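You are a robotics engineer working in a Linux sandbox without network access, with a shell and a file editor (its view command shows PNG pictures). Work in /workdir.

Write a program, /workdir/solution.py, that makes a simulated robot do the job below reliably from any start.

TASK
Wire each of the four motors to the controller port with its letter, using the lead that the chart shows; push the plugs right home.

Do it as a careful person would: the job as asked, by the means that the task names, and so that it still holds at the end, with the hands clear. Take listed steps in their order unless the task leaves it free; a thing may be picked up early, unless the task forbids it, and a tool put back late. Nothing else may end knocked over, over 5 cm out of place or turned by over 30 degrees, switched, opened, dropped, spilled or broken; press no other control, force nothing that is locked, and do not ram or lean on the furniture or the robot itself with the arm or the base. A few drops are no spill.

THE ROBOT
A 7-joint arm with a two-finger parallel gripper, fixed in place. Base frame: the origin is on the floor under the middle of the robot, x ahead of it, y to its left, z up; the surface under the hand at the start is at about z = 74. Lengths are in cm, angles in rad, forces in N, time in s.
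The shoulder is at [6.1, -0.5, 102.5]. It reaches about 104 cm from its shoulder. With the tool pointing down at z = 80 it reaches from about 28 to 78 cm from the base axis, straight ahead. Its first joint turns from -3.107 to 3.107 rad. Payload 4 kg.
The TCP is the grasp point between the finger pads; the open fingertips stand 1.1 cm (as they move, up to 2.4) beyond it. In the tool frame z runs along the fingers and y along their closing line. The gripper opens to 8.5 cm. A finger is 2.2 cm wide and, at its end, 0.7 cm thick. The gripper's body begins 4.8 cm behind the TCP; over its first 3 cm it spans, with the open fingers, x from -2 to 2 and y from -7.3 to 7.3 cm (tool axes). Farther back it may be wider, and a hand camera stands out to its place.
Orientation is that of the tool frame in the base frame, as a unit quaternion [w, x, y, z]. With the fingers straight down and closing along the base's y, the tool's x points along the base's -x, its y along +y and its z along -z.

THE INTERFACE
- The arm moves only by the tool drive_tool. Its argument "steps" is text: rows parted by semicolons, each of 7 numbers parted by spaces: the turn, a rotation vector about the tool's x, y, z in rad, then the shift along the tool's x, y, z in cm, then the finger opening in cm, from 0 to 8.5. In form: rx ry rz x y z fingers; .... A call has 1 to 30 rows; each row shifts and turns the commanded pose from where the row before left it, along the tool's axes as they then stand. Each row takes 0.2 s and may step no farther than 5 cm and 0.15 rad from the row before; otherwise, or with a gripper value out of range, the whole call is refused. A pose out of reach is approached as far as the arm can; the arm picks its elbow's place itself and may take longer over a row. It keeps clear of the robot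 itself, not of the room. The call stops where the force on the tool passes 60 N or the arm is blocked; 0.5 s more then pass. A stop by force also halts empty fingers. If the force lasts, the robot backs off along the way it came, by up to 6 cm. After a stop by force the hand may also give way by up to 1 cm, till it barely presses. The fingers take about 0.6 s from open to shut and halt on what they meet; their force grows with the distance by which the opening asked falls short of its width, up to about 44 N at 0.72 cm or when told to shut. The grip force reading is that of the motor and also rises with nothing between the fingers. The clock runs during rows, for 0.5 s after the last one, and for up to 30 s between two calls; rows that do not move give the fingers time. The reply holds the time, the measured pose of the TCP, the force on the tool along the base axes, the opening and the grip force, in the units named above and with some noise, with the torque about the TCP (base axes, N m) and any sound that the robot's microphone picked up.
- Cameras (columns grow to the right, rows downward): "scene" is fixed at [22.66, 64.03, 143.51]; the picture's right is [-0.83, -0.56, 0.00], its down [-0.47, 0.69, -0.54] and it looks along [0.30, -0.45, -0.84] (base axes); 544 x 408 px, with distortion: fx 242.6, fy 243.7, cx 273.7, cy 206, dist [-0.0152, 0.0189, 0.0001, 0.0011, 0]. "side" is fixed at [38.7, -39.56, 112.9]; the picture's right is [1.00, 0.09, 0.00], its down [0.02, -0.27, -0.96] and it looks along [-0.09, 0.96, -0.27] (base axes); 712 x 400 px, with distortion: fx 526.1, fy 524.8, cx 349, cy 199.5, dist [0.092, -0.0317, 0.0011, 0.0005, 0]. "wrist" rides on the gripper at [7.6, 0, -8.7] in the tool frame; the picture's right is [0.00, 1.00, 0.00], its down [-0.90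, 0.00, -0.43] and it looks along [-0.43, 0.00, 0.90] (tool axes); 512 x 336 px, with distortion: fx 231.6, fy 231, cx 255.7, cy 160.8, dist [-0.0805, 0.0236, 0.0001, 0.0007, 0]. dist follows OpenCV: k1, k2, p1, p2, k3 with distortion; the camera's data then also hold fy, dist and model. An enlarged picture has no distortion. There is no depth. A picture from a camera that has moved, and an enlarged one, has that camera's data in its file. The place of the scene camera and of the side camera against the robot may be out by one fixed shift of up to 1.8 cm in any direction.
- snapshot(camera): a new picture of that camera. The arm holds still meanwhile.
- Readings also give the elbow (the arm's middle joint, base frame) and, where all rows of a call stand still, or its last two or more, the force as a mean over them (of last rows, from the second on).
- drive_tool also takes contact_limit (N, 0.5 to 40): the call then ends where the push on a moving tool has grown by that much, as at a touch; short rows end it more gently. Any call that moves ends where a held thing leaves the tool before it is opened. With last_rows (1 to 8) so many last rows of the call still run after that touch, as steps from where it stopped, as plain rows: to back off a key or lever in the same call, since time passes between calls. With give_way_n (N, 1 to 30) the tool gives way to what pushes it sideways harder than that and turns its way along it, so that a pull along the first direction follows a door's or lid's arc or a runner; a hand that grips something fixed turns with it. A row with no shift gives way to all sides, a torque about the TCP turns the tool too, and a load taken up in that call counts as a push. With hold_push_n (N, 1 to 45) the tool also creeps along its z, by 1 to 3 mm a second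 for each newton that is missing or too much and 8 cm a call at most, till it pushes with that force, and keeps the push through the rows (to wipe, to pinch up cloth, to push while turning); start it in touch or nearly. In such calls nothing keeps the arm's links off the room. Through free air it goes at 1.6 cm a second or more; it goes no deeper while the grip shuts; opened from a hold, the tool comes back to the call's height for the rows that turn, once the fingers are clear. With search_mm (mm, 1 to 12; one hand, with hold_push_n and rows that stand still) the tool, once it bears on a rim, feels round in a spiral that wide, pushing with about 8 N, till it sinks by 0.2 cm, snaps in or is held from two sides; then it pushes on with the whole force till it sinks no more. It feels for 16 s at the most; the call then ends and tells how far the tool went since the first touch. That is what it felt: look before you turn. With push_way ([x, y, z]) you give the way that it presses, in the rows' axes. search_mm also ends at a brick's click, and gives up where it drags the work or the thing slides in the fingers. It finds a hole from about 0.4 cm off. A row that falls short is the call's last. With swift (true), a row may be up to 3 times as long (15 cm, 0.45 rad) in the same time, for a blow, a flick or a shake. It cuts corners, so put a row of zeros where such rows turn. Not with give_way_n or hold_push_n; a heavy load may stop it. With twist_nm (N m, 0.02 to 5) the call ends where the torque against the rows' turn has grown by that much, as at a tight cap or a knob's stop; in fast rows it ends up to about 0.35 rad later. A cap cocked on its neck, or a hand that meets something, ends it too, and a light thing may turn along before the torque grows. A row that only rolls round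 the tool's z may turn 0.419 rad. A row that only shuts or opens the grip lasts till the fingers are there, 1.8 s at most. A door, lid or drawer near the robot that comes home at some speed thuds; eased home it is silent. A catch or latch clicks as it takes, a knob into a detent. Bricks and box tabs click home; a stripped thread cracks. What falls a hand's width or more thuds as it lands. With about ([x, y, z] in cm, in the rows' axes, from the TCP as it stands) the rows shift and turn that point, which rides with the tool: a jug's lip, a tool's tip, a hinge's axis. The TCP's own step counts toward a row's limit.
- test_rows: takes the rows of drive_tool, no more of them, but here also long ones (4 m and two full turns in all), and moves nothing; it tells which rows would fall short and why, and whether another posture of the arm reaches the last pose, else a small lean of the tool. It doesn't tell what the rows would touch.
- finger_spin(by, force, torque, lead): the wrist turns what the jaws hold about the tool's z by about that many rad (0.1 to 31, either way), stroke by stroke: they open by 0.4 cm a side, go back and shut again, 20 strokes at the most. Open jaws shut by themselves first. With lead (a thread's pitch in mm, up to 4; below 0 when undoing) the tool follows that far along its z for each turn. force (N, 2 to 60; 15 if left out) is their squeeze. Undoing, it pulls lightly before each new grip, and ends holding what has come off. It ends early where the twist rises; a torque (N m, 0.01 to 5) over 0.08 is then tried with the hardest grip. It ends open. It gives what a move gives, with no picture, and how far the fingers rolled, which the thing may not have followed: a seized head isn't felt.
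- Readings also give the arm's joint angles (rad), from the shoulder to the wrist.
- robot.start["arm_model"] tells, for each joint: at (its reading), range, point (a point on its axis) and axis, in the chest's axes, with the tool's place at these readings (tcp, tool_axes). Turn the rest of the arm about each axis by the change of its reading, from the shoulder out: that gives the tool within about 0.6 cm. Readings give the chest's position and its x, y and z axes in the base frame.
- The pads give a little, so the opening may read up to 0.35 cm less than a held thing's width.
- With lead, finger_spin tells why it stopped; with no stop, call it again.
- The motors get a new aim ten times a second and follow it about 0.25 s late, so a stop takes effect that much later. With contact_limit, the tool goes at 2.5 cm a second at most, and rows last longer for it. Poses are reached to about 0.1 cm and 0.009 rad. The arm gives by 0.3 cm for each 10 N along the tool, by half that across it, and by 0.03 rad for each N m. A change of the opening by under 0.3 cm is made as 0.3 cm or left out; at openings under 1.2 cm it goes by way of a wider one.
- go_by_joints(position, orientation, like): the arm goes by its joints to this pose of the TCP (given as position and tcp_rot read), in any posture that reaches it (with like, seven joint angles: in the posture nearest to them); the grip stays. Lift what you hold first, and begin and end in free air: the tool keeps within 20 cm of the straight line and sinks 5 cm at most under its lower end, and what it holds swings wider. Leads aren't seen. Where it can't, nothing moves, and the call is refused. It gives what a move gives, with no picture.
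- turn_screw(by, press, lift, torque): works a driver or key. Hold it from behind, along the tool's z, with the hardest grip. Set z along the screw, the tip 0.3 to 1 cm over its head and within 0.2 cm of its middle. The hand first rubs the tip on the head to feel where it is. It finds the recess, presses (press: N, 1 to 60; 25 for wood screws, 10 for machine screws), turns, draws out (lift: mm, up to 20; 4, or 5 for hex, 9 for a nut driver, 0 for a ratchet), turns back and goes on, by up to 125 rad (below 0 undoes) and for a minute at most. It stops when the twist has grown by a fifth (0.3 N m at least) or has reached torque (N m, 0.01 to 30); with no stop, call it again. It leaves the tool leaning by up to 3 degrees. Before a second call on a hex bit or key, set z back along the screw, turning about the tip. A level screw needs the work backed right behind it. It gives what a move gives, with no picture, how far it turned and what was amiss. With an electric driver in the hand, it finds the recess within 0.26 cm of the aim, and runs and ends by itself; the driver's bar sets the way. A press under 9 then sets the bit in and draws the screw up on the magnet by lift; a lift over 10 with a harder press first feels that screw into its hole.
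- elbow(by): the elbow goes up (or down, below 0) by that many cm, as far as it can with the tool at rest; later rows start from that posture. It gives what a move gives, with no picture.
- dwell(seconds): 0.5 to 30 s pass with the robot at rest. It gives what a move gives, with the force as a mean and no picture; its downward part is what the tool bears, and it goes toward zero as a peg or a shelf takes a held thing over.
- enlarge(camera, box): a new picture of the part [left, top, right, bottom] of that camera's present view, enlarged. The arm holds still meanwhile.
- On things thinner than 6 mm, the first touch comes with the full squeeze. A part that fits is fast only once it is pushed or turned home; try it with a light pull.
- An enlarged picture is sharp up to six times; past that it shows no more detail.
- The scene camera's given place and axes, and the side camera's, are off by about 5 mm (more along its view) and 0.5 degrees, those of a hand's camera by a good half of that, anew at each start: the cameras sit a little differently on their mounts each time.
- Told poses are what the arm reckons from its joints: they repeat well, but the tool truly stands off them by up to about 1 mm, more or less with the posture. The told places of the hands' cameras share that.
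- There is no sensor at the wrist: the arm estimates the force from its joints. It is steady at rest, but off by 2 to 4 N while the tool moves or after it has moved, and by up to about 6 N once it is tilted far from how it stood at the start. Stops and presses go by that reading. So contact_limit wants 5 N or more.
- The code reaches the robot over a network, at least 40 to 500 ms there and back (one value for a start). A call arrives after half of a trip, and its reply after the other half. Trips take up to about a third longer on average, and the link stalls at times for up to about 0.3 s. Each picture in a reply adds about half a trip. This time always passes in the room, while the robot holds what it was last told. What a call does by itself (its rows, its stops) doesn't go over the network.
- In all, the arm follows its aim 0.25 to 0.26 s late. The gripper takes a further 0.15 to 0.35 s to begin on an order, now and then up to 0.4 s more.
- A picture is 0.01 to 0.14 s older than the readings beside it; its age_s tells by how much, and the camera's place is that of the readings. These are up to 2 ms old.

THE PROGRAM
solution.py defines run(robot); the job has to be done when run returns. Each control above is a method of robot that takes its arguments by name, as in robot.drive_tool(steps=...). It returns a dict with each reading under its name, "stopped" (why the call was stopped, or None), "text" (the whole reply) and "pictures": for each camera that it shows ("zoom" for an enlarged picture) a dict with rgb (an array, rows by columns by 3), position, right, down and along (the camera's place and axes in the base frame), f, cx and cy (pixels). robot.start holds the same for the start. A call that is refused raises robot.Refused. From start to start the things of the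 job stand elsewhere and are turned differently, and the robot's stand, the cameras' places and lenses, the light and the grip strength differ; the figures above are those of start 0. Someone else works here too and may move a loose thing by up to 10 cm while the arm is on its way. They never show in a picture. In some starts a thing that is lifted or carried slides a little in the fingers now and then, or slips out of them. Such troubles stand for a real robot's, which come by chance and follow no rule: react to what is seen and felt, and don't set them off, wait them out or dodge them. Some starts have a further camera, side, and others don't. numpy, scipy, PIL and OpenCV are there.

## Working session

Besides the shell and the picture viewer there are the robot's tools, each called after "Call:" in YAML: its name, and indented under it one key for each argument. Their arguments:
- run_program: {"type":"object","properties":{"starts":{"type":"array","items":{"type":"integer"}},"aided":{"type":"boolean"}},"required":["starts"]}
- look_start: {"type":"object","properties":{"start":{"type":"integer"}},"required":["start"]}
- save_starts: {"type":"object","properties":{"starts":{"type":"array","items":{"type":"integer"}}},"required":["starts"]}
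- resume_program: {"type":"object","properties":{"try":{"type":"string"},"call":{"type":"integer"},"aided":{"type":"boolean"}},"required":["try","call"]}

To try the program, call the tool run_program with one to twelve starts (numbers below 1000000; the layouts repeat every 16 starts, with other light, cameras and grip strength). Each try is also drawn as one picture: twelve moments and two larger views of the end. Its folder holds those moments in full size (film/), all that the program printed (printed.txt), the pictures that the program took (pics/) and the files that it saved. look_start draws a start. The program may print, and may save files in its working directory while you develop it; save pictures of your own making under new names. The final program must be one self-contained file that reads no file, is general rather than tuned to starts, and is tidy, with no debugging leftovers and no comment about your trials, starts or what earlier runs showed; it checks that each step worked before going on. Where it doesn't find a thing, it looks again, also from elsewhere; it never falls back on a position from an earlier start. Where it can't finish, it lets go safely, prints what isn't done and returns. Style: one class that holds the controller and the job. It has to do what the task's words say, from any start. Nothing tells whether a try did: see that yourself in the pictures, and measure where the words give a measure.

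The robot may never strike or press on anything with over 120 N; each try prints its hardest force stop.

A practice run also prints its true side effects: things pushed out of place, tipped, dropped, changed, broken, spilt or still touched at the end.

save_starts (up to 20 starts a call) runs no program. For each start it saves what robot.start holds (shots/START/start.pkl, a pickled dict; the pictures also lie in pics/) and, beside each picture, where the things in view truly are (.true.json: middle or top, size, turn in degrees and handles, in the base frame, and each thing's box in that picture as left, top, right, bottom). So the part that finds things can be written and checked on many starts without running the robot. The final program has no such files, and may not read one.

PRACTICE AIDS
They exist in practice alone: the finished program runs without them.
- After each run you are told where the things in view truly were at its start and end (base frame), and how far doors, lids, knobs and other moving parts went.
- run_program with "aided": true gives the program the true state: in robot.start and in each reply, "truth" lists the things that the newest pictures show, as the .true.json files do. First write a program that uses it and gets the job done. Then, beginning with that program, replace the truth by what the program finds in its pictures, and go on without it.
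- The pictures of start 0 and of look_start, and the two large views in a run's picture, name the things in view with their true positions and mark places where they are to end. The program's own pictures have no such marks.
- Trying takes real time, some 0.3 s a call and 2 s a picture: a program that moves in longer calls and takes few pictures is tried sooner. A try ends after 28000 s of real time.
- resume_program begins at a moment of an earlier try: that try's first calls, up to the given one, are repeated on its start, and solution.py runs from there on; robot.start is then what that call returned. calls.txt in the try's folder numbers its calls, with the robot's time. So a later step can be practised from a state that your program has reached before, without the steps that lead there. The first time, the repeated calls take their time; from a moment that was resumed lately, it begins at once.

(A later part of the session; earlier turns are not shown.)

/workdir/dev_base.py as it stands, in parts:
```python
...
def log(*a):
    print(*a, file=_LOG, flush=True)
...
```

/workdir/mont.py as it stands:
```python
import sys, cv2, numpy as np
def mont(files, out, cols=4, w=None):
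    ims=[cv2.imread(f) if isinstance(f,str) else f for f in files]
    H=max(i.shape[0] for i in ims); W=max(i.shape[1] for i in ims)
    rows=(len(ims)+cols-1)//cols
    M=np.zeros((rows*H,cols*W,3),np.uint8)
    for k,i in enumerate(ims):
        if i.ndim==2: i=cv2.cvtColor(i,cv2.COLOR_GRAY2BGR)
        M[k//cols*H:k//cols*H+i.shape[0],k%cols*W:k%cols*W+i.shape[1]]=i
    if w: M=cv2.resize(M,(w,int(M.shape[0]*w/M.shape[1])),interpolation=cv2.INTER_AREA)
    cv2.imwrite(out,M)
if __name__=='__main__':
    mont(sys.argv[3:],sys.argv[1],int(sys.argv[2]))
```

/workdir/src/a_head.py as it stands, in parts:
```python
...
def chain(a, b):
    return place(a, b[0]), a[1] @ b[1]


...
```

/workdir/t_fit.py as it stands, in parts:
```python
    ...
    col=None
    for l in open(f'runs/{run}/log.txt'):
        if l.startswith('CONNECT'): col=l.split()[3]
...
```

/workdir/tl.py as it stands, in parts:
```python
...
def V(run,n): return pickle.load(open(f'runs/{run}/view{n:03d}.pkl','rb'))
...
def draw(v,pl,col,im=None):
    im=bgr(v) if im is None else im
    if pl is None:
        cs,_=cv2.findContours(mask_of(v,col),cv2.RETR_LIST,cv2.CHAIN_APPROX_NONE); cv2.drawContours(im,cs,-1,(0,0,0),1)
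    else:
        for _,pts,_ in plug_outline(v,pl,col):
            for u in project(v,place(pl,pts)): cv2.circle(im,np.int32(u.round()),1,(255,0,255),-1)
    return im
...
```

```bash
cd /workdir; sed -n '/CONVEY.*blue 4/,$p' runs/021_start3/log.txt | cut -c1-175 | grep -v "socket\|costs\|lean" | head -62
```

```text
CONVEY #200 t=382.8 blue 4 [-13.2  44.    0.6] rpy [ 0.  0. 30.]
  #205 measured [-13.13  43.91   0.72] rpy [-0.1  0.  29.5] [0. 0.]
  #209 held [-1.59 -0.25  2.53] [ 0.1 14.8  0.2] q 0.85 w 1.61 34.3
   #218 drive 450.7 [47.33, 35.0, 87.2] [-0.9, -1.2, -3.4] 1.61 [ 3.06 -1.18  1.58  1.76 -1.75 -1.31 -0.9 ] ['out of reach, approached as far as the arm can: row 10 (row 10: j
  #218 PUTDOWN w 1.61
  -> FAILED
   #226 drive 469.2 [45.3, 34.09, 91.33] [-1.6, 0.6, -3.0] 8.52 [ 3.06 -1.01  1.64  1.72 -1.96 -1.29 -0.83] ['out of reach, approached as far as the arm can: row 1 (row 1: joi
   #229 drive 471.8 [45.33, 34.09, 91.43] [-1.1, -0.4, -2.8] 8.52 [ 3.06 -1.01  1.64  1.72 -1.96 -1.29 -0.83] ['out of reach, approached as far as the arm can: row 1 (row 1: j
  #234 seen b[[-8,-5,0],[-17,-30,-75]]
CONVEY #234 t=475.5 blue 7 [-17.  -30.2   0.6] rpy [  0.   0. -75.]
  #239 measured [-16.96 -30.16   0.64] rpy [ -1.3   0.2 -71.3] [0. 0.]
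  #243 held [-1.37 -0.24  2.53] [ 0.1 14.6 -0.1] q 0.84 w 1.61 35.0
  #248 held [-1.36 -0.23  2.52] [ 0.1 14.   0. ] q 0.60 w 1.61 35.0
  #248 held [-1.56 -0.22  2.23] [  0.  -27.8   0.3] q 0.75 w 1.61 35.0
  #248 PUTDOWN w 1.61
   #251 drive 509.5 [62.0, 21.89, 83.23] [-1.1, -0.4, -2.2] 1.61 [ 3.06 -1.34  1.67  1.07 -1.85 -1.69 -0.19] ['out of reach, approached as far as the arm can: row 4 (row 4: jo
   #255 drive 519.7 [62.09, 21.7, 85.21] [-1.1, 0.8, -0.4] 2.59 [ 3.06 -1.28  1.72  1.05 -1.92 -1.68 -0.17] ['out of reach, approached as far as the arm can: row 6 (row 6: joi
   #256 drive 520.7 [62.21, 21.7, 85.18] [-2.0, 0.5, -1.3] 2.59 [ 3.06 -1.31  1.68  1.04 -1.87 -1.71 -0.17] ['out of reach, approached as far as the arm can: row 1 (row 1: joi
   #257 drive 522.4 [62.17, 21.56, 86.55] [-1.1, -1.1, -1.2] 2.59 [ 3.06 -1.28  1.69  1.03 -1.91 -1.71 -0.17] ['out of reach, approached as far as the arm can: row 2 (row 2: j
  -> FAILED
   #260 drive 527.7 [50.55, 27.32, 96.01] [-0.7, -0.7, -2.8] 8.52 [ 3.06 -1.09  1.56  1.33 -2.07 -1.72 -0.51] ['out of reach, approached as far as the arm can: row 4 (row 4: j
  #262 seen b[[-8,-5,15],[-7,-24,-8]]
CONVEY #262 t=527.7 blue 7 [ -6.6 -24.2   0.6] rpy [ 0.   0.  -7.5]
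  #267 measured [ -6.53 -24.34   0.73] rpy [ 0.   0.4 -8.3] [0. 0.]
  #271 held [-1.56 -0.23  2.59] [-0.2 15.2  0.3] q 0.80 w 1.61 35.3
  #276 held [-1.56 -0.23  2.61] [-0.2 15.7  0.2] q 0.69 w 1.61 35.1
  #276 held [-2.   -0.22  2.59] [ -0.3 -28.7   0.7] q 0.76 w 1.61 35.1
   #280 drive 559.4 [64.98, 24.83, 80.14] [-2.4, -1.1, -1.3] 1.61 [ 2.88 -1.38  1.67  1.4  -1.69 -1.27 -0.36] ['heard: snap', "stopped in row 23: contact
  #279 push 27 from [-1.23 -0.04  0.01] [ 0.3 -0.1  0.2] to [ 0.09 -0.11 -0.03] SNAP
  gap -0.03
  -> OK
   #285 drive 568.2 [50.12, 31.13, 98.69] [0.1, -1.1, -4.8] 8.52 [ 3.06 -0.99  1.58  1.39 -2.09 -1.57 -0.55] ['out of reach, approached as far as the arm can: row 5 (row 5: jo
  #287 seen b[[-8,-5,15]]
CONVEY #287 t=568.2 blue 4 [-8.  -5.2  0.6] rpy [ 0.  0. 15.]
   #288 test would fall short: row 4, 5, 6 (row 4: joint 1 at its end (1 is at the shoulder); short by 2.1 cm and 0.122 rad; another posture of the arm reaches the last pose)
   #289 test would fall short: row 1, 2, 3, 4, 5, 6 (row 1: joint 1 at its end (1 is at the shoulder); short by 6.9 cm and 0.14 rad; another posture of the arm reaches the las
   #290 test would fall short: row 4, 5, 6 (row 4: joint 1 at its end (1 is at the shoulder); short by 0.6 cm and 0.035 rad; another posture of the arm reaches the last pose)
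   #291 test would fall short: row 1, 2, 3, 4, 5, 6 (row 1: joint 1 at its end (1 is at the shoulder); short by 12.7 cm and 0.262 rad; another posture of the arm reaches the l
   #292 test would fall short: row 4, 5, 6 (row 4: joint 1 at its end (1 is at the shoulder); short by 2.1 cm and 0.122 rad; another posture of the arm reaches the last pose)
   #293 test would fall short: row 1, 2, 3, 4, 5, 6 (row 1: joint 1 at its end (1 is at the shoulder); short by 6.9 cm and 0.14 rad; another posture of the arm reaches the las
   #294 test would fall short: row 4, 5, 6 (row 4: joint 1 at its end (1 is at the shoulder); short by 0.6 cm and 0.035 rad; another posture of the arm reaches the last pose)
   #295 test would fall short: row 1, 2, 3, 4, 5, 6 (row 1: joint 1 at its end (1 is at the shoulder); short by 12.7 cm and 0.262 rad; another posture of the arm reaches the l
  #295 TUG blue [-8.  -5.2  0.6] rpy [ 0.  0. 15.]
  #302 cable 58 True [-17.95 -17.5    2.5 ] 0.31
  #309 tug ends at [-17.99 -24.56  13.91]
  -> FAILED
   #310 drive 603.5 [44.07, 29.53, 100.75] [-1.7, -0.2, -3.6] 8.52 [ 3.06 -0.87  1.64  1.45 -2.27 -1.6  -0.9 ] ['out of reach, approached as far as the arm can: row 8 (row 8: 
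  #312 seen b[[-11,-9,45]]
CONVEY #312 t=603.5 blue 4 [-11.4  -9.4   0.6] rpy [ 0.  0. 45.]
   #313 test would fall short: row 6, 7, 8 (row 6: joint 1 at its end (1 is at the shoulder); short by 1.9 cm and 0.157 rad; another posture of the arm reaches the last pose)
   #314 test would fall short: row 6, 7, 8 (row 6: joint 1 at its end (1 is at the shoulder); short by 4.6 cm and 0.384 rad; another posture of the arm reaches the last pose)
   #315 test would fall short: row 7, 8, 9 (row 7: joint 1 at its end (1 is at the shoulder); short by 0.5 cm and 0.035 rad; another posture of the arm reaches the last pose)
   #316 test would fall short: row 5, 6, 7, 8 (row 5: joint 1 at its end (1 is at the shoulder); short by 3.7 cm and 0.314 rad; another posture of the arm reaches the last pos
   #317 test would fall short: row 6, 7, 8 (row 6: joint 1 at its end (1 is at the shoulder); short by 1.9 cm and 0.157 rad; another posture of the arm reaches the last pose)
   #318 test would fall short: row 6, 7, 8 (row 6: joint 1 at its end (1 is at the shoulder); short by 4.6 cm and 0.384 rad; another posture of the arm reaches the last pose)
   #319 test would fall short: row 7, 8, 9 (row 7: joint 1 at its end (1 is at the shoulder); short by 0.5 cm and 0.035 rad; another posture of the arm reaches the last pose)
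   #320 test would fall short: row 5, 6, 7, 8 (row 5: joint 1 at its end (1 is at the shoulder); short by 3.7 cm and 0.314 rad; another posture of the arm reaches the last pos
  #320 TUG blue [-11.4  -9.4   0.6] rpy [ 0.  0. 45.]
  #327 cable 108 True [-18.02 -17.62   2.53] 0.19
  #334 tug ends at [-20.39 -28.79  14.06]
  -> FAILED
   #335 drive 640.6 [44.15, 29.36, 101.31] [-0.5, -0.8, -0.1] 8.52 [ 3.06 -0.89  1.59  1.43 -2.24 -1.65 -0.37] ['out of reach, approached as far as the arm can: row 7 (row 7: 
```

```bash
cd /workdir && grep -n "CONVEY\|held\|push\|PUTDOWN\|gap" runs/021_start0/log.txt | cut -d: -f2- | cut -c1-120 | head -100
```

```text
CONVEY #34 t=47.0 blue None [-10.4  20.6   0.6] rpy [ 0.   0.  22.5]
  #43 held [-1.58  0.01  2.56] [ 0.1 14.9 -0. ] q 0.80 w 1.59 44.6
  #46 PUTDOWN w 1.59
CONVEY #56 t=92.0 red 2 [-11.8   5.8   0.6] rpy [ 0.  0. 15.]
  #65 held [-1.52  0.    2.56] [ 0.3 14.5  0.1] q 0.79 w 1.59 43.6
  #70 held [-1.52  0.    2.56] [ 0.4 14.4  0.2] q 0.81 w 1.59 43.2
  #70 held [-1.58  0.    2.63] [ 0.4 14.   0.2] q 0.83 w 1.59 43.2
  #72 push 27 from [-1.24 -0.   -0.01] [ 0.1 -0.3 -0.1] to [0.07 0.14 0.  ] SNAP
  gap -0.06
CONVEY #80 t=131.7 red 1 [-14.6  22.6   0.6] rpy [ 0.  0. 45.]
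  #89 held [-1.7   0.01  2.71] [-0.2 14.1 -0.2] q 0.92 w 1.59 43.8
  #94 held [-1.7   0.01  2.72] [-0.1 14.4 -0.1] q 0.66 w 1.59 43.6
  #94 held [-2.04  0.01  2.56] [ -0.1 -30.2  -0.4] q 0.77 w 1.59 43.6
  #94 PUTDOWN w 1.59
CONVEY #106 t=179.0 red 1 [-7.2 18.6  0.6] rpy [0.  0.  7.5]
  #115 held [-1.52 -0.    2.72] [ 0.1 20.5  0.3] q 0.81 w 1.59 43.8
  #120 held [-1.52  0.    2.73] [ 0.1 20.6  0.2] q 0.62 w 1.59 44.3
  #120 held [-1.37 -0.01  2.28] [ 0.1 -4.   0.5] q 0.56 w 1.59 44.3
  #123 push 27 from [-1.23  0.07  0.07] [-0.  -0.   0.1] to [ 0.19  0.13 -0.01] SNAP
  gap -0.04
CONVEY #131 t=219.8 green 0 [-14.6  -2.8   0.6] rpy [0.  0.  7.5]
  #140 held [-1.49 -0.01  2.6 ] [ 0.1 14.5 -0.1] q 0.66 w 1.59 44.0
  #145 held [-1.49 -0.    2.62] [ 0.2 15.1  0. ] q 0.57 w 1.59 43.8
  #145 held [-1.88 -0.01  2.54] [  0.2 -29.5  -0.3] q 0.68 w 1.59 43.8
  #145 PUTDOWN w 1.59
CONVEY #157 t=271.7 yellow 5 [ -3.4 -19.6   0.6] rpy [  0.   0. -30.]
CONVEY #177 t=303.2 green 0 [-6.6 24.   0.6] rpy [0.  0.  7.5]
  #186 held [-1.64 -0.    2.66] [-0.1 13.8  0.2] q 0.73 w 1.59 43.3
  #191 held [-1.63 -0.    2.67] [-0.1 14.3  0.1] q 0.66 w 1.59 44.6
  #191 held [-1.96 -0.02  2.46] [ -0.1 -32.9   0.1] q 0.64 w 1.59 44.6
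  #194 push 27 from [-1.15  0.09 -0.04] [ 0.3 -0.1  0.5] to [ 0.14  0.12 -0.03] SNAP
  gap None
CONVEY #202 t=341.4 green 3 [-13.2   0.8   0.6] rpy [  0.    0.  -67.5]
  #211 held [-1.57 -0.    2.53] [-0.2 14.3  0. ] q 0.86 w 1.59 43.6
  #216 held [-1.57 -0.    2.53] [-0.2 14.3  0.2] q 0.73 w 1.59 43.9
  #216 held [-1.69 -0.    2.67] [-0.2 13.4  0.2] q 0.75 w 1.59 43.9
  #219 push 27 from [-1.28 -0.02 -0.04] [ 0.  -0.1 -0.4] to [0.07 0.1  0.05] SNAP
  gap None
CONVEY #227 t=383.2 yellow 5 [ -8.8 -16.    0.6] rpy [  0.    0.  -22.5]
  #236 held [-1.47  0.06  2.74] [-0.3 13.5 -1.4] q 0.84 w 1.59 43.6
  #241 held [-1.46  0.06  2.74] [-0.3 13.6 -1.4] q 0.80 w 1.59 44.0
  #241 held [-1.42  0.06  2.69] [-0.3 13.9 -1.4] q 0.81 w 1.59 44.0
  #242 push 27 from [-1.24  0.01 -0.04] [ 0.   0.2 -0.2] to [-0.66  0.01 -0.11] stall
  gap 0.89
  #246 held [-1.46  0.06  2.73] [-0.3 13.6 -1.4] q 0.80 w 1.59 43.7
  #246 held [-1.42  0.06  2.68] [-0.3 13.9 -1.4] q 0.80 w 1.59 43.7
  #247 push 27 from [-1.22 -0.03 -0.13] [-0.1 -0.4  0. ] to [-0.67 -0.   -0.25] stall
  gap 1.0
  #251 held [-1.46  0.06  2.73] [-0.4 13.6 -1.4] q 0.79 w 1.59 43.5
  #251 held [-1.42  0.06  2.68] [-0.4 13.9 -1.4] q 0.80 w 1.59 43.5
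  #254 push 30 from [-1.29  0.02  0.14] [ 0.1  0.3 -0.1] to [ 0.2   0.15 -0.09] SNAP
  gap -0.06
CONVEY #262 t=440.1 yellow 6 [ -8.6 -28.8   0.6] rpy [  0.   0. -45.]
  #271 held [-1.53  0.    2.61] [ 0.1 14.6  0.1] q 0.84 w 1.59 44.6
  #276 held [-1.53 -0.    2.62] [ 0.1 15.   0.2] q 0.67 w 1.59 43.9
  #276 held [-1.92  0.01  2.54] [  0.1 -29.2  -0.3] q 0.80 w 1.59 43.9
  #276 PUTDOWN w 1.59
CONVEY #288 t=486.9 yellow 6 [ -7.6 -16.6   0.6] rpy [ 0.   0.  -7.5]
  #297 held [-1.57 -0.    2.64] [ 0.4 14.1  0.3] q 0.80 w 1.59 43.8
  #302 held [-1.57 -0.01  2.65] [ 0.4 14.4  0.4] q 0.68 w 1.59 44.2
  #302 held [-1.98 -0.    2.63] [  0.4 -27.   -0.2] q 0.78 w 1.59 44.2
  #302 PUTDOWN w 1.59
CONVEY #316 t=531.1 yellow 6 [ -8.  -16.4   0.6] rpy [ 0.   0.  -7.5]
  #325 held [-1.53  0.01  2.64] [ 0.3 13.8  0.5] q 0.78 w 1.59 43.5
  #330 held [-1.53  0.    2.65] [ 0.3 14.1  0.5] q 0.67 w 1.59 44.0
  #330 held [-1.83  0.01  2.48] [  0.4 -29.1  -0.2] q 0.79 w 1.59 44.0
  #330 PUTDOWN w 1.59
CONVEY #342 t=572.6 yellow 6 [ -7.8 -16.8   0.6] rpy [ 0.   0.  -7.5]
  #351 held [-1.57  0.01  2.65] [ 0.2 13.9  0.4] q 0.79 w 1.59 44.1
  #356 held [-1.57  0.    2.66] [ 0.2 14.1  0.4] q 0.67 w 1.59 43.7
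  #356 held [-1.97 -0.    2.63] [  0.2 -26.6  -0.1] q 0.78 w 1.59 43.7
  #356 PUTDOWN w 1.59
CONVEY #370 t=615.7 yellow 6 [ -8.  -17.    0.6] rpy [  0.   0. -15.]
  #379 held [-1.53  0.01  2.36] [ 0.1 14.4  0.2] q 0.81 w 1.59 43.9
  #384 held [-1.53  0.01  2.36] [ 0.1 14.7  0.1] q 0.67 w 1.59 44.1
  #384 held [-1.43  0.    2.06] [ 0.1 -2.6  0.1] q 0.65 w 1.59 44.1
  #387 push 27 from [-1.28  0.04  0.08] [-0.3 -0.1 -0. ] to [-1.06 -0.07 -0.16] stall
  gap None
  #391 held [-1.54  0.01  2.37] [ 0.1 15.   0.1] q 0.67 w 1.59 43.9
  #391 held [-1.41  0.    2.  ] [ 0.1 -4.7  0.1] q 0.63 w 1.59 43.9
  #394 push 27 from [-1.28 -0.02 -0.09] [-0.1  0.1  0.1] to [-1.1  -0.05 -0.27] stall
  gap None
  #398 held [-1.54  0.01  2.38] [ 0.1 15.5  0. ] q 0.68 w 1.59 43.5
  #398 held [-1.47  0.    2.09] [ 0.1 -2.8  0.1] q 0.66 w 1.59 43.5
  #401 push 30 from [-1.33 -0.05  0.03] [-0.1 -0.1  0. ] to [-0.2   0.07  0.15] SNAP
  gap -0.01
CONVEY #409 t=674.8 blue 4 [-12.8  43.6   0.6] rpy [ 0.  0. 30.]
  #421 held [-1.59  0.04  3.08] [-0.3 17.2 -1.1] q 0.75 w 1.59 43.7
CONVEY #441 t=727.4 blue 4 [-17.   37.8   0.6] rpy [ 0.  0. 30.]
  #450 held [-1.56  0.01  2.92] [-0.   9.7 -0.1] q 0.73 w 1.59 43.5
  #461 held [-1.55  0.01  2.91] [-0.   9.  -0.1] q 0.69 w 1.59 43.8
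  #461 held [-1.25  0.    2.55] [0.  9.4 0.1] q 0.79 w 1.59 43.8
  #464 push 27 from [-1.27 -0.    0.02] [-0.  -0.2 -0.4] to [0.06 0.09 0.02] SNAP
  gap None
CONVEY #472 t=812.7 blue 7 [-16.8 -27.2   0.6] rpy [  0.    0.  -82.5]
  #481 held [-1.56 -0.01  2.61] [-0.1 14.1  0. ] q 0.79 w 1.59 44.1
  #486 held [-1.51  0.    2.65] [-0.1 14.5  0.1] q 0.53 w 1.59 43.5
  #486 held [-1.51 -0.02  2.02] [ -0.2 -35.4   0.2] q 0.65 w 1.59 43.5
  #486 PUTDOWN w 1.59
CONVEY #500 t=859.6 blue 7 [ -6.6 -24.    0.6] rpy [  0.   0. -30.]
```

```bash
cd /workdir && cat > t_h.py <<'E'
exec(open('tl.py').read())
import re
run=sys.argv[1]; ims=[]
L=open(f'runs/{run}/log.txt').read().split('\n')
for n in map(int,sys.argv[3:]):
    col=None
    for l in L:
        if l.startswith('CONVEY'): col=l.split()[3]
        if l.startswith(f'  #{n} held'): break
    m=re.findall(r'\[(.*?)\]',l); p,a=[np.array(x.split(),float) for x in m[:2]]
    held=p,Rotation.from_euler('ZYX',np.radians(a[::-1])).as_matrix()@np.diag([-1,1,-1])
    v=V(run,n); im=draw(v,chain(v['hand'],held),col); im=cv2.resize(im,(512,336)); cv2.putText(im,str(n),(4,16),0,.55,(255,255,255),2); ims.append(im)
mont(ims,'v/a.png',int(sys.argv[2]))
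E
python3 t_h.py 021_start0 3 89 94 236 241 271 276 379 384 421 450 461 486
```

```text
(no output)
```

View /workdir/v/a.png

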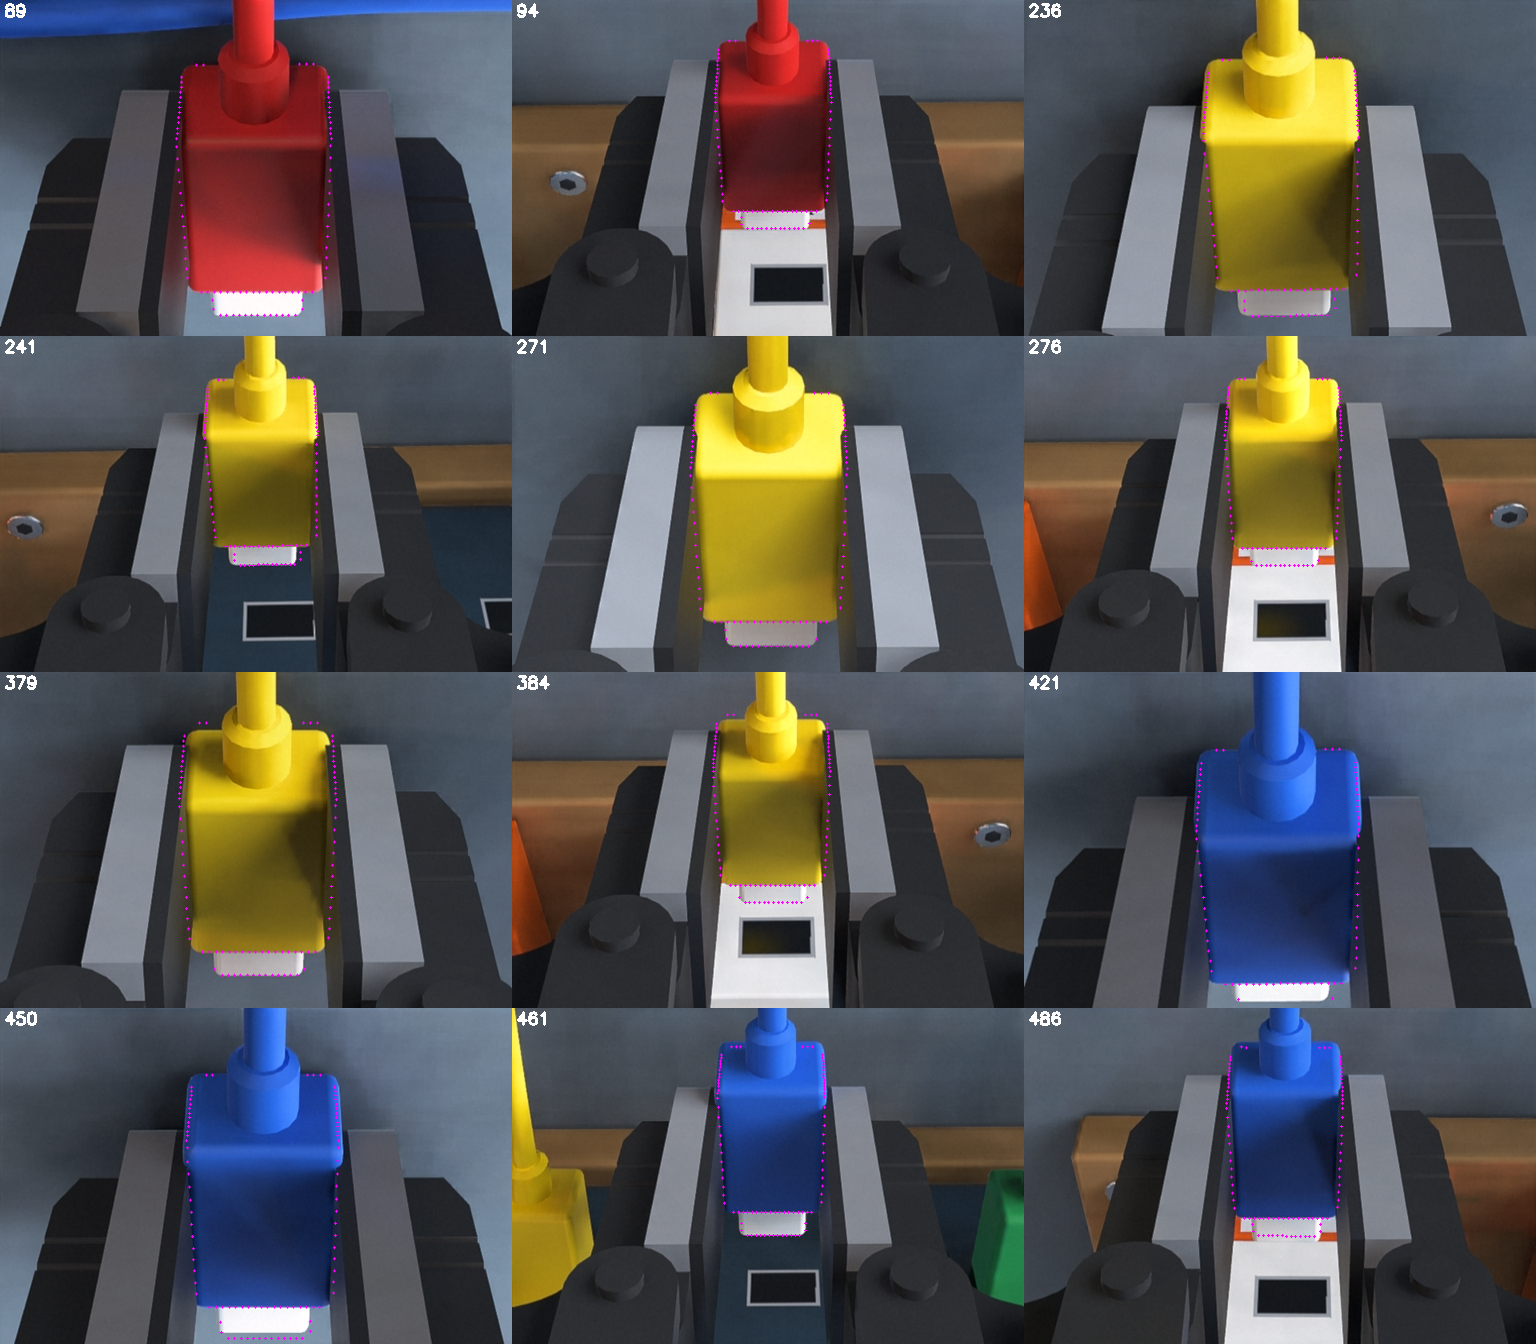

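```bash
cd /workdir && wc -l src/*.py && cat src/a_head.py
```

```text
  339 src/a_head.py
  256 src/b_plug.py
  264 src/c_job.py
  428 src/d_work.py
    4 src/z_run.py
 1291 total
"""Wires four motors to their controller ports with the leads that the chart shows.

Lengths are in cm, angles in rad, forces in N.  A pose is a pair (position, rotation matrix).
The rail's frame has its origin on the bench below the middle of the row of sockets, x into
the sockets, y to the left and z up.  A plug's frame has its origin in the middle of the face
that the white tip stands on, x along the tip and y across its wide side.
"""
import itertools

import cv2
import numpy as np
from scipy.ndimage import map_coordinates
from scipy.optimize import least_squares, linear_sum_assignment
from scipy.spatial.transform import Rotation

EX, EY, EZ = np.eye(3)

# The rail.
BENCH_Z = 74.0
SOCKETS = np.array([[0.0, y, 4.03] for y in (24.5, 16.5, 6.6, 2.2, -2.2, -6.6, -16.5, -24.5)])
MOTORS, PORTS = (0, 1, 6, 7), (2, 3, 4, 5)
HOLE = np.array([1.2, 0.65])
RIM = 0.07
MOTOR_LETTER_Z, PORT_LETTER_Z = 2.07, 6.07

# Strokes of the letters in a unit square, y downward.
LETTERS = {
    "X": [(0.1, 0, 0.9, 1), (0.9, 0, 0.1, 1)],
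    "Y": [(0.1, 0, 0.5, 0.55), (0.9, 0, 0.5, 0.55), (0.5, 0.55, 0.5, 1)],
    "Z": [(0.05, 0.08, 0.95, 0.08), (0.88, 0.14, 0.12, 0.86), (0.05, 0.92, 0.95, 0.92)],
    "E": [(0.12, 0, 0.12, 1), (0.1, 0.08, 0.95, 0.08), (0.1, 0.5, 0.9, 0.5), (0.1, 0.92, 1, 0.92)],
}

# Lowest hue, highest hue (degrees) and least saturation.
PAINTS = {
    "red": (-22, 8, 0.45),
    "green": (115, 172, 0.4),
    "blue": (213, 240, 0.56),
    "yellow": (42, 75, 0.42),
    "orange": (9, 25, 0.68),
}
COLOURS = ("red", "green", "blue", "yellow")


# ---------------------------------------------------------------------------- geometry

def turn(vector):
    return Rotation.from_rotvec(vector).as_matrix()


def turn_between(a, b):
    """The rotation vector that takes a to b, in a's own axes."""
    return Rotation.from_matrix(a.T @ b).as_rotvec()


def unit(v):
    return v / np.linalg.norm(v)


def wrap(angle, low=-np.pi):
    return (angle - low) % (2 * np.pi) + low


def heading(v):
    return np.arctan2(v[1], v[0])


def place(pose, points):
    """Points of a pose's own frame, in the frame that the pose is given in."""
    return pose[0] + np.asarray(points, float) @ pose[1].T


def local(pose, points):
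    return (np.asarray(points, float) - pose[0]) @ pose[1]


def chain(a, b):
    return place(a, b[0]), a[1] @ b[1]


def inverse(pose):
    return -pose[0] @ pose[1], pose[1].T


def shifted(pose, shift):
    return pose[0] + shift, pose[1]


def raised(pose, height):
    """The pose moved straight up or down to a height above the bench."""
    return shifted(pose, (BENCH_Z + height - pose[0][2]) * EZ)


def nudged(pose, change):
    """The pose shifted by change[:3] and turned by change[3:6], in its own axes."""
    return chain(pose, (change[:3], turn(change[3:6])))


def hand_down(yaw, lean=0.0):
    """The hand pointing down, its camera behind it, the fingers leaning toward yaw."""
    return turn(yaw * EZ) @ turn(-lean * EY) @ np.diag([-1.0, 1.0, -1.0])


def lattice(*axes):
    return np.stack(np.meshgrid(*axes, indexing="ij"), axis=-1)


# ---------------------------------------------------------------------------- pictures

def project(view, points):
    p = local(view["pose"], points)
    return view["centre"] + view["f"] * p[..., :2] / np.maximum(p[..., 2:], 1e-3)


def rays(view, pixels):
    xy = (np.asarray(pixels, float) - view["centre"]) / view["f"]
    return np.concatenate([xy, np.ones_like(xy[..., :1])], axis=-1) @ view["pose"][1].T


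def on_plane(view, pixels, point, normal):
    """Where the pixels' rays meet a plane."""
    eye, way = view["pose"][0], rays(view, pixels)
    return eye + way * (((point - eye) @ normal) / (way @ normal))[..., None]


def in_view(view, points, margin=0):
    uv = project(view, points)
    size = np.array(view["rgb"].shape[1::-1])
    return np.all((uv >= margin) & (uv <= size - 1 - margin), axis=-1)


def sample(view, image, points, outside=0.0):
    """The image's values where the points appear in it."""
    uv = project(view, points)
    return map_coordinates(image, [uv[..., 1], uv[..., 0]], order=1, cval=outside, output=np.float32)


def hsv_of(view):
    if "hsv" not in view:
        smooth = cv2.GaussianBlur(view["rgb"].astype(np.float32) / 255, (0, 0), 0.8)
        hue, saturation, value = cv2.split(cv2.cvtColor(smooth, cv2.COLOR_RGB2HSV))
        view["hsv"] = (hue + 40) % 360 - 40, saturation, value
    return view["hsv"]


def grey_of(view):
    if "grey" not in view:
        view["grey"] = cv2.GaussianBlur(view["rgb"].astype(np.float32).mean(axis=2), (0, 0), 0.6)
    return view["grey"]


def mask_of(view, paint):
    if paint not in view:
        hue, saturation, value = hsv_of(view)
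        if paint == "white":
            view[paint] = np.uint8((saturation < 0.2) & (value > np.median(value)))
        else:
            low, high, least = PAINTS[paint]
            view[paint] = np.uint8((hue > low) & (hue < high) & (saturation > least) & (value > 0.12))
    return view[paint]


def blobs(mask, least):
    """Column and row of the pixels of each connected patch with at least so many."""
    count, labels, stats, _ = cv2.connectedComponentsWithStats(mask.astype(np.uint8))
    return [np.argwhere(labels == i)[:, ::-1] for i in range(1, count) if stats[i, cv2.CC_STAT_AREA] >= least]


def long_axis(points):
    return np.linalg.eigh(np.cov(points.T))[1][:, -1]


def disc(diameter):
    size = int(diameter) // 2 * 2 + 1
    return cv2.getStructuringElement(cv2.MORPH_ELLIPSE, (size, size))


# ---------------------------------------------------------------------------- the rail

def rail_from_brackets(view):
    """The rail's rough pose from its four orange motor brackets, or None."""
    corner = np.array([-60.0, -100.0])
    cells = lattice(np.arange(0, 180, 0.5), np.arange(0, 220, 0.5), [BENCH_Z + 2.2])[:, :, 0] + [*corner, 0]
    orange = sample(view, mask_of(view, "orange"), cells)
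    area = cv2.GaussianBlur(orange, (0, 0), 4.0)[::2, ::2]
    best = (0.03, None, None)
    for yaw in np.radians(np.arange(0, 180, 1.5)):
        side = np.array([-np.sin(yaw), np.cos(yaw)])
        score = 1.0
        for y in SOCKETS[list(MOTORS), 1]:
            shift = np.float32([[1, 0, -y * side[1]], [0, 1, -y * side[0]]])
            score = score * cv2.warpAffine(area, shift, area.shape[::-1]) ** 0.25
        if score.max() > best[0]:
            best = (score.max(), yaw, corner + np.unravel_index(score.argmax(), score.shape))
    _, yaw, middle = best
    if middle is None:
        return None
    if np.cos(yaw - heading(middle)) < 0:
        yaw = wrap(yaw + np.pi)
    rotation = turn(yaw * EZ)
    return np.array([*middle, BENCH_Z]) - 1.8 * rotation[:, 0], rotation


def face_points(middle, rotation, right, down):
    """A grid on an upright face, laid out as one sees it from in front."""
    d, r = np.meshgrid(down, right, indexing="ij")
    return middle - r[..., None] * rotation[:, 1] - d[..., None] * rotation[:, 2]


def find_socket(view, middle, rotation, is_motor, reach):
    """The pixel of the middle of a socket that is looked for within reach of a point, or None."""
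    step = 0.025
    half = HOLE / 2 + 0.22
    right, down = np.arange(-half[0], half[0], step) + step / 2, np.arange(-half[1], half[1], step) + step / 2
    beyond = np.maximum(np.abs(right)[None] - HOLE[0] / 2, np.abs(down)[:, None] - HOLE[1] / 2)
    shades = (0.0, 0.55, 1.0) if is_motor else (0.0, 1.0, 0.25)
    template = np.select([beyond < 0, beyond < RIM], shades[:2], shades[2]).astype(np.float32)
    cells = int(reach / step)
    wide = [np.arange(-cells, len(a) + cells) * step + a[0] for a in (right, down)]
    grey = grey_of(view)
    patch = sample(view, grey, face_points(middle, rotation, *wide))
    match = cv2.matchTemplate(*(cv2.GaussianBlur(i, (0, 0), 1.8) for i in (patch, template)), cv2.TM_CCOEFF_NORMED)
    row, column = np.unravel_index(match.argmax(), match.shape)
    middle = face_points(middle, rotation, [(column - cells) * step], [(row - cells) * step])[0, 0]
    outline = face_points(middle, rotation, right[[0, -1]], down[[0, -1]])
    if match.max() < 0.62 or not in_view(view, outline).all():
        return None
    across = np.arange(-0.14, 0.14, 0.005)
    edges = np.zeros((2, 2))
    for axis, (side, sign) in itertools.product((0, 1), enumerate((-1, 1))):
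        spans = [np.linspace(-0.35, 0.35, 25) * HOLE[1 - axis]] * 2
        spans[axis] = sign * (HOLE[axis] / 2 + across)
        profile = sample(view, grey, face_points(middle, rotation, *spans)).mean(axis=axis)
        dark = profile[:12].min()
        level = dark + (0.3 if is_motor else 0.5) * (profile.max() - dark)
        k = max(1, np.argmax(profile > level))
        edges[axis, side] = sign * (HOLE[axis] / 2 + np.interp(level, profile[k - 1:k + 1], across[k - 1:k + 1]))
    if np.any(np.abs(edges[:, 1] - edges[:, 0] - HOLE) > 0.2):
        return None
    return project(view, face_points(middle, rotation, [edges[0].mean()], [edges[1].mean()])[0, 0])


# ---------------------------------------------------------------------------- reading

def letter_scores(ink):
    """How well a tight cut-out of one character fits each of the LETTERS."""
    size = 40
    shape = cv2.GaussianBlur(cv2.resize(ink.astype(np.float32), (size, size)), (0, 0), 2)
    scores = []
    for strokes in LETTERS.values():
        drawn = np.zeros((size, size), np.float32)
        for stroke in np.int32(np.array(strokes) * (size - 1)):
            cv2.line(drawn, stroke[:2], stroke[2:], 1.0, 7)
        scores.append(np.corrcoef(shape.ravel(), cv2.GaussianBlur(drawn, (0, 0), 2).ravel())[0, 1])
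    return np.nan_to_num(scores)


def read_last_letter(patch):
    """Letter scores of the last bright character that stands free in an upright patch."""
    dark, bright = np.percentile(patch, (10, 98))
    ink = patch > dark + 0.55 * (bright - dark)
    height, width = ink.shape
    marks = [b for b in blobs(ink, 20) if np.ptp(b[:, 1]) > 0.15 * height
             and b.min() > 0 and b[:, 0].max() < width - 1 and b[:, 1].max() < height - 1]
    if not marks:
        return np.zeros(len(LETTERS))
    last = max(marks, key=lambda b: b[:, 0].max())
    (left, top), (right, bottom) = last.min(axis=0), last.max(axis=0)
    return letter_scores(ink[top:bottom + 1, left:right + 1])


def assign_letters(scores):
    """A different letter for each row of scores, or None unless the reading is clear."""
    scores = np.array(scores)
    rows, columns = linear_sum_assignment(-scores)
    chosen = scores[rows, columns]
    clear = (chosen > 0.55) & (chosen >= scores.max(axis=1))
    if clear.sum() < len(rows) - 1:
        return None
    return [list(LETTERS)[c] for c in columns]


def behind_rail(view, rail, pixel):
    return local(rail, on_plane(view, pixel, rail[0], EZ))[0] > 6 or rays(view, pixel)[2] > 0


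def chart_marks(view, rail):
    """Two corners of a box around the coloured marks on the chart, or None."""
    marks = [pixels.mean(axis=0) for colour in COLOURS for pixels in blobs(mask_of(view, colour), 20)]
    marks = np.array([mark for mark in marks if behind_rail(view, rail, mark)]).reshape(-1, 2)
    near = np.linalg.norm(marks[:, None] - marks, axis=2) < 0.6 * view["f"]
    if len(marks) < 4:
        return None
    marks = marks[near[near.sum(axis=1).argmax()]]
    return np.array([marks.min(axis=0), marks.max(axis=0)]) + 0.12 * view["f"] * np.array([[-1], [1]])


def chart_bars(view, rail):
    """The two end pixels of each colour's line on the chart, left end first, or None."""
    leftward = unit(np.subtract(*project(view, place(rail, [[20, 5, 10], [20, -5, 10]]))))
    choices = []
    for colour in COLOURS:
        bars = []
        for pixels in blobs(cv2.morphologyEx(mask_of(view, colour), cv2.MORPH_CLOSE, disc(3)), 60):
            middle, axis = pixels.mean(axis=0), long_axis(pixels)
            axis = axis * np.sign(axis @ leftward)
            along, across = (pixels - middle) @ axis, (pixels - middle) @ [-axis[1], axis[0]]
            if behind_rail(view, rail, middle) and np.ptp(along) > max(40, 6 * np.ptp(across)):
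                bars.append(middle + np.outer([along.max(), along.min()], axis))
        choices.append(bars)

    def disorder(bars):
        ways = np.array([b[0] - b[1] for b in bars])
        offsets = np.array([b.mean(axis=0) for b in bars]) @ unit(ways.mean(axis=0))
        return (np.abs(ways - ways.mean(axis=0)).max() + offsets.std()) / np.linalg.norm(ways.mean(axis=0))

    best = min(itertools.product(*choices), key=disorder, default=None)
    return best if best is not None and disorder(best) < 0.6 else None


def read_chart_row(view, left, right):
    """Mean letter scores of the two name plates at the ends of a line of the chart."""
    length = np.linalg.norm(right - left)
    axis = (right - left) / length
    frame = np.array([axis, [-axis[1], axis[0]]]) * length
    grey = grey_of(view)
    scores = []
    for end, span in ((left, (-0.8, 0.0)), (right, (0.0, 0.9))):
        cells = lattice(np.arange(-0.1, 0.1, 0.003), np.arange(*span, 0.003))[..., ::-1]
        uv = end + cells @ frame
        patch = map_coordinates(grey, [uv[..., 1], uv[..., 0]], order=3, mode="nearest")
        dark = patch < np.mean(np.percentile(patch, (10, 97)))
        plate = max(blobs(dark, 1), key=len, default=np.zeros((1, 2), int))
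        inside = np.zeros(patch.shape, np.uint8)
        cv2.fillConvexPoly(inside, cv2.convexHull(np.int32(plate)), 1)
        inside = cv2.erode(inside, disc(5)) > 0
        scores.append(read_last_letter(np.where(inside, patch, np.percentile(patch, 10))))
    return np.max(scores, axis=0)
```

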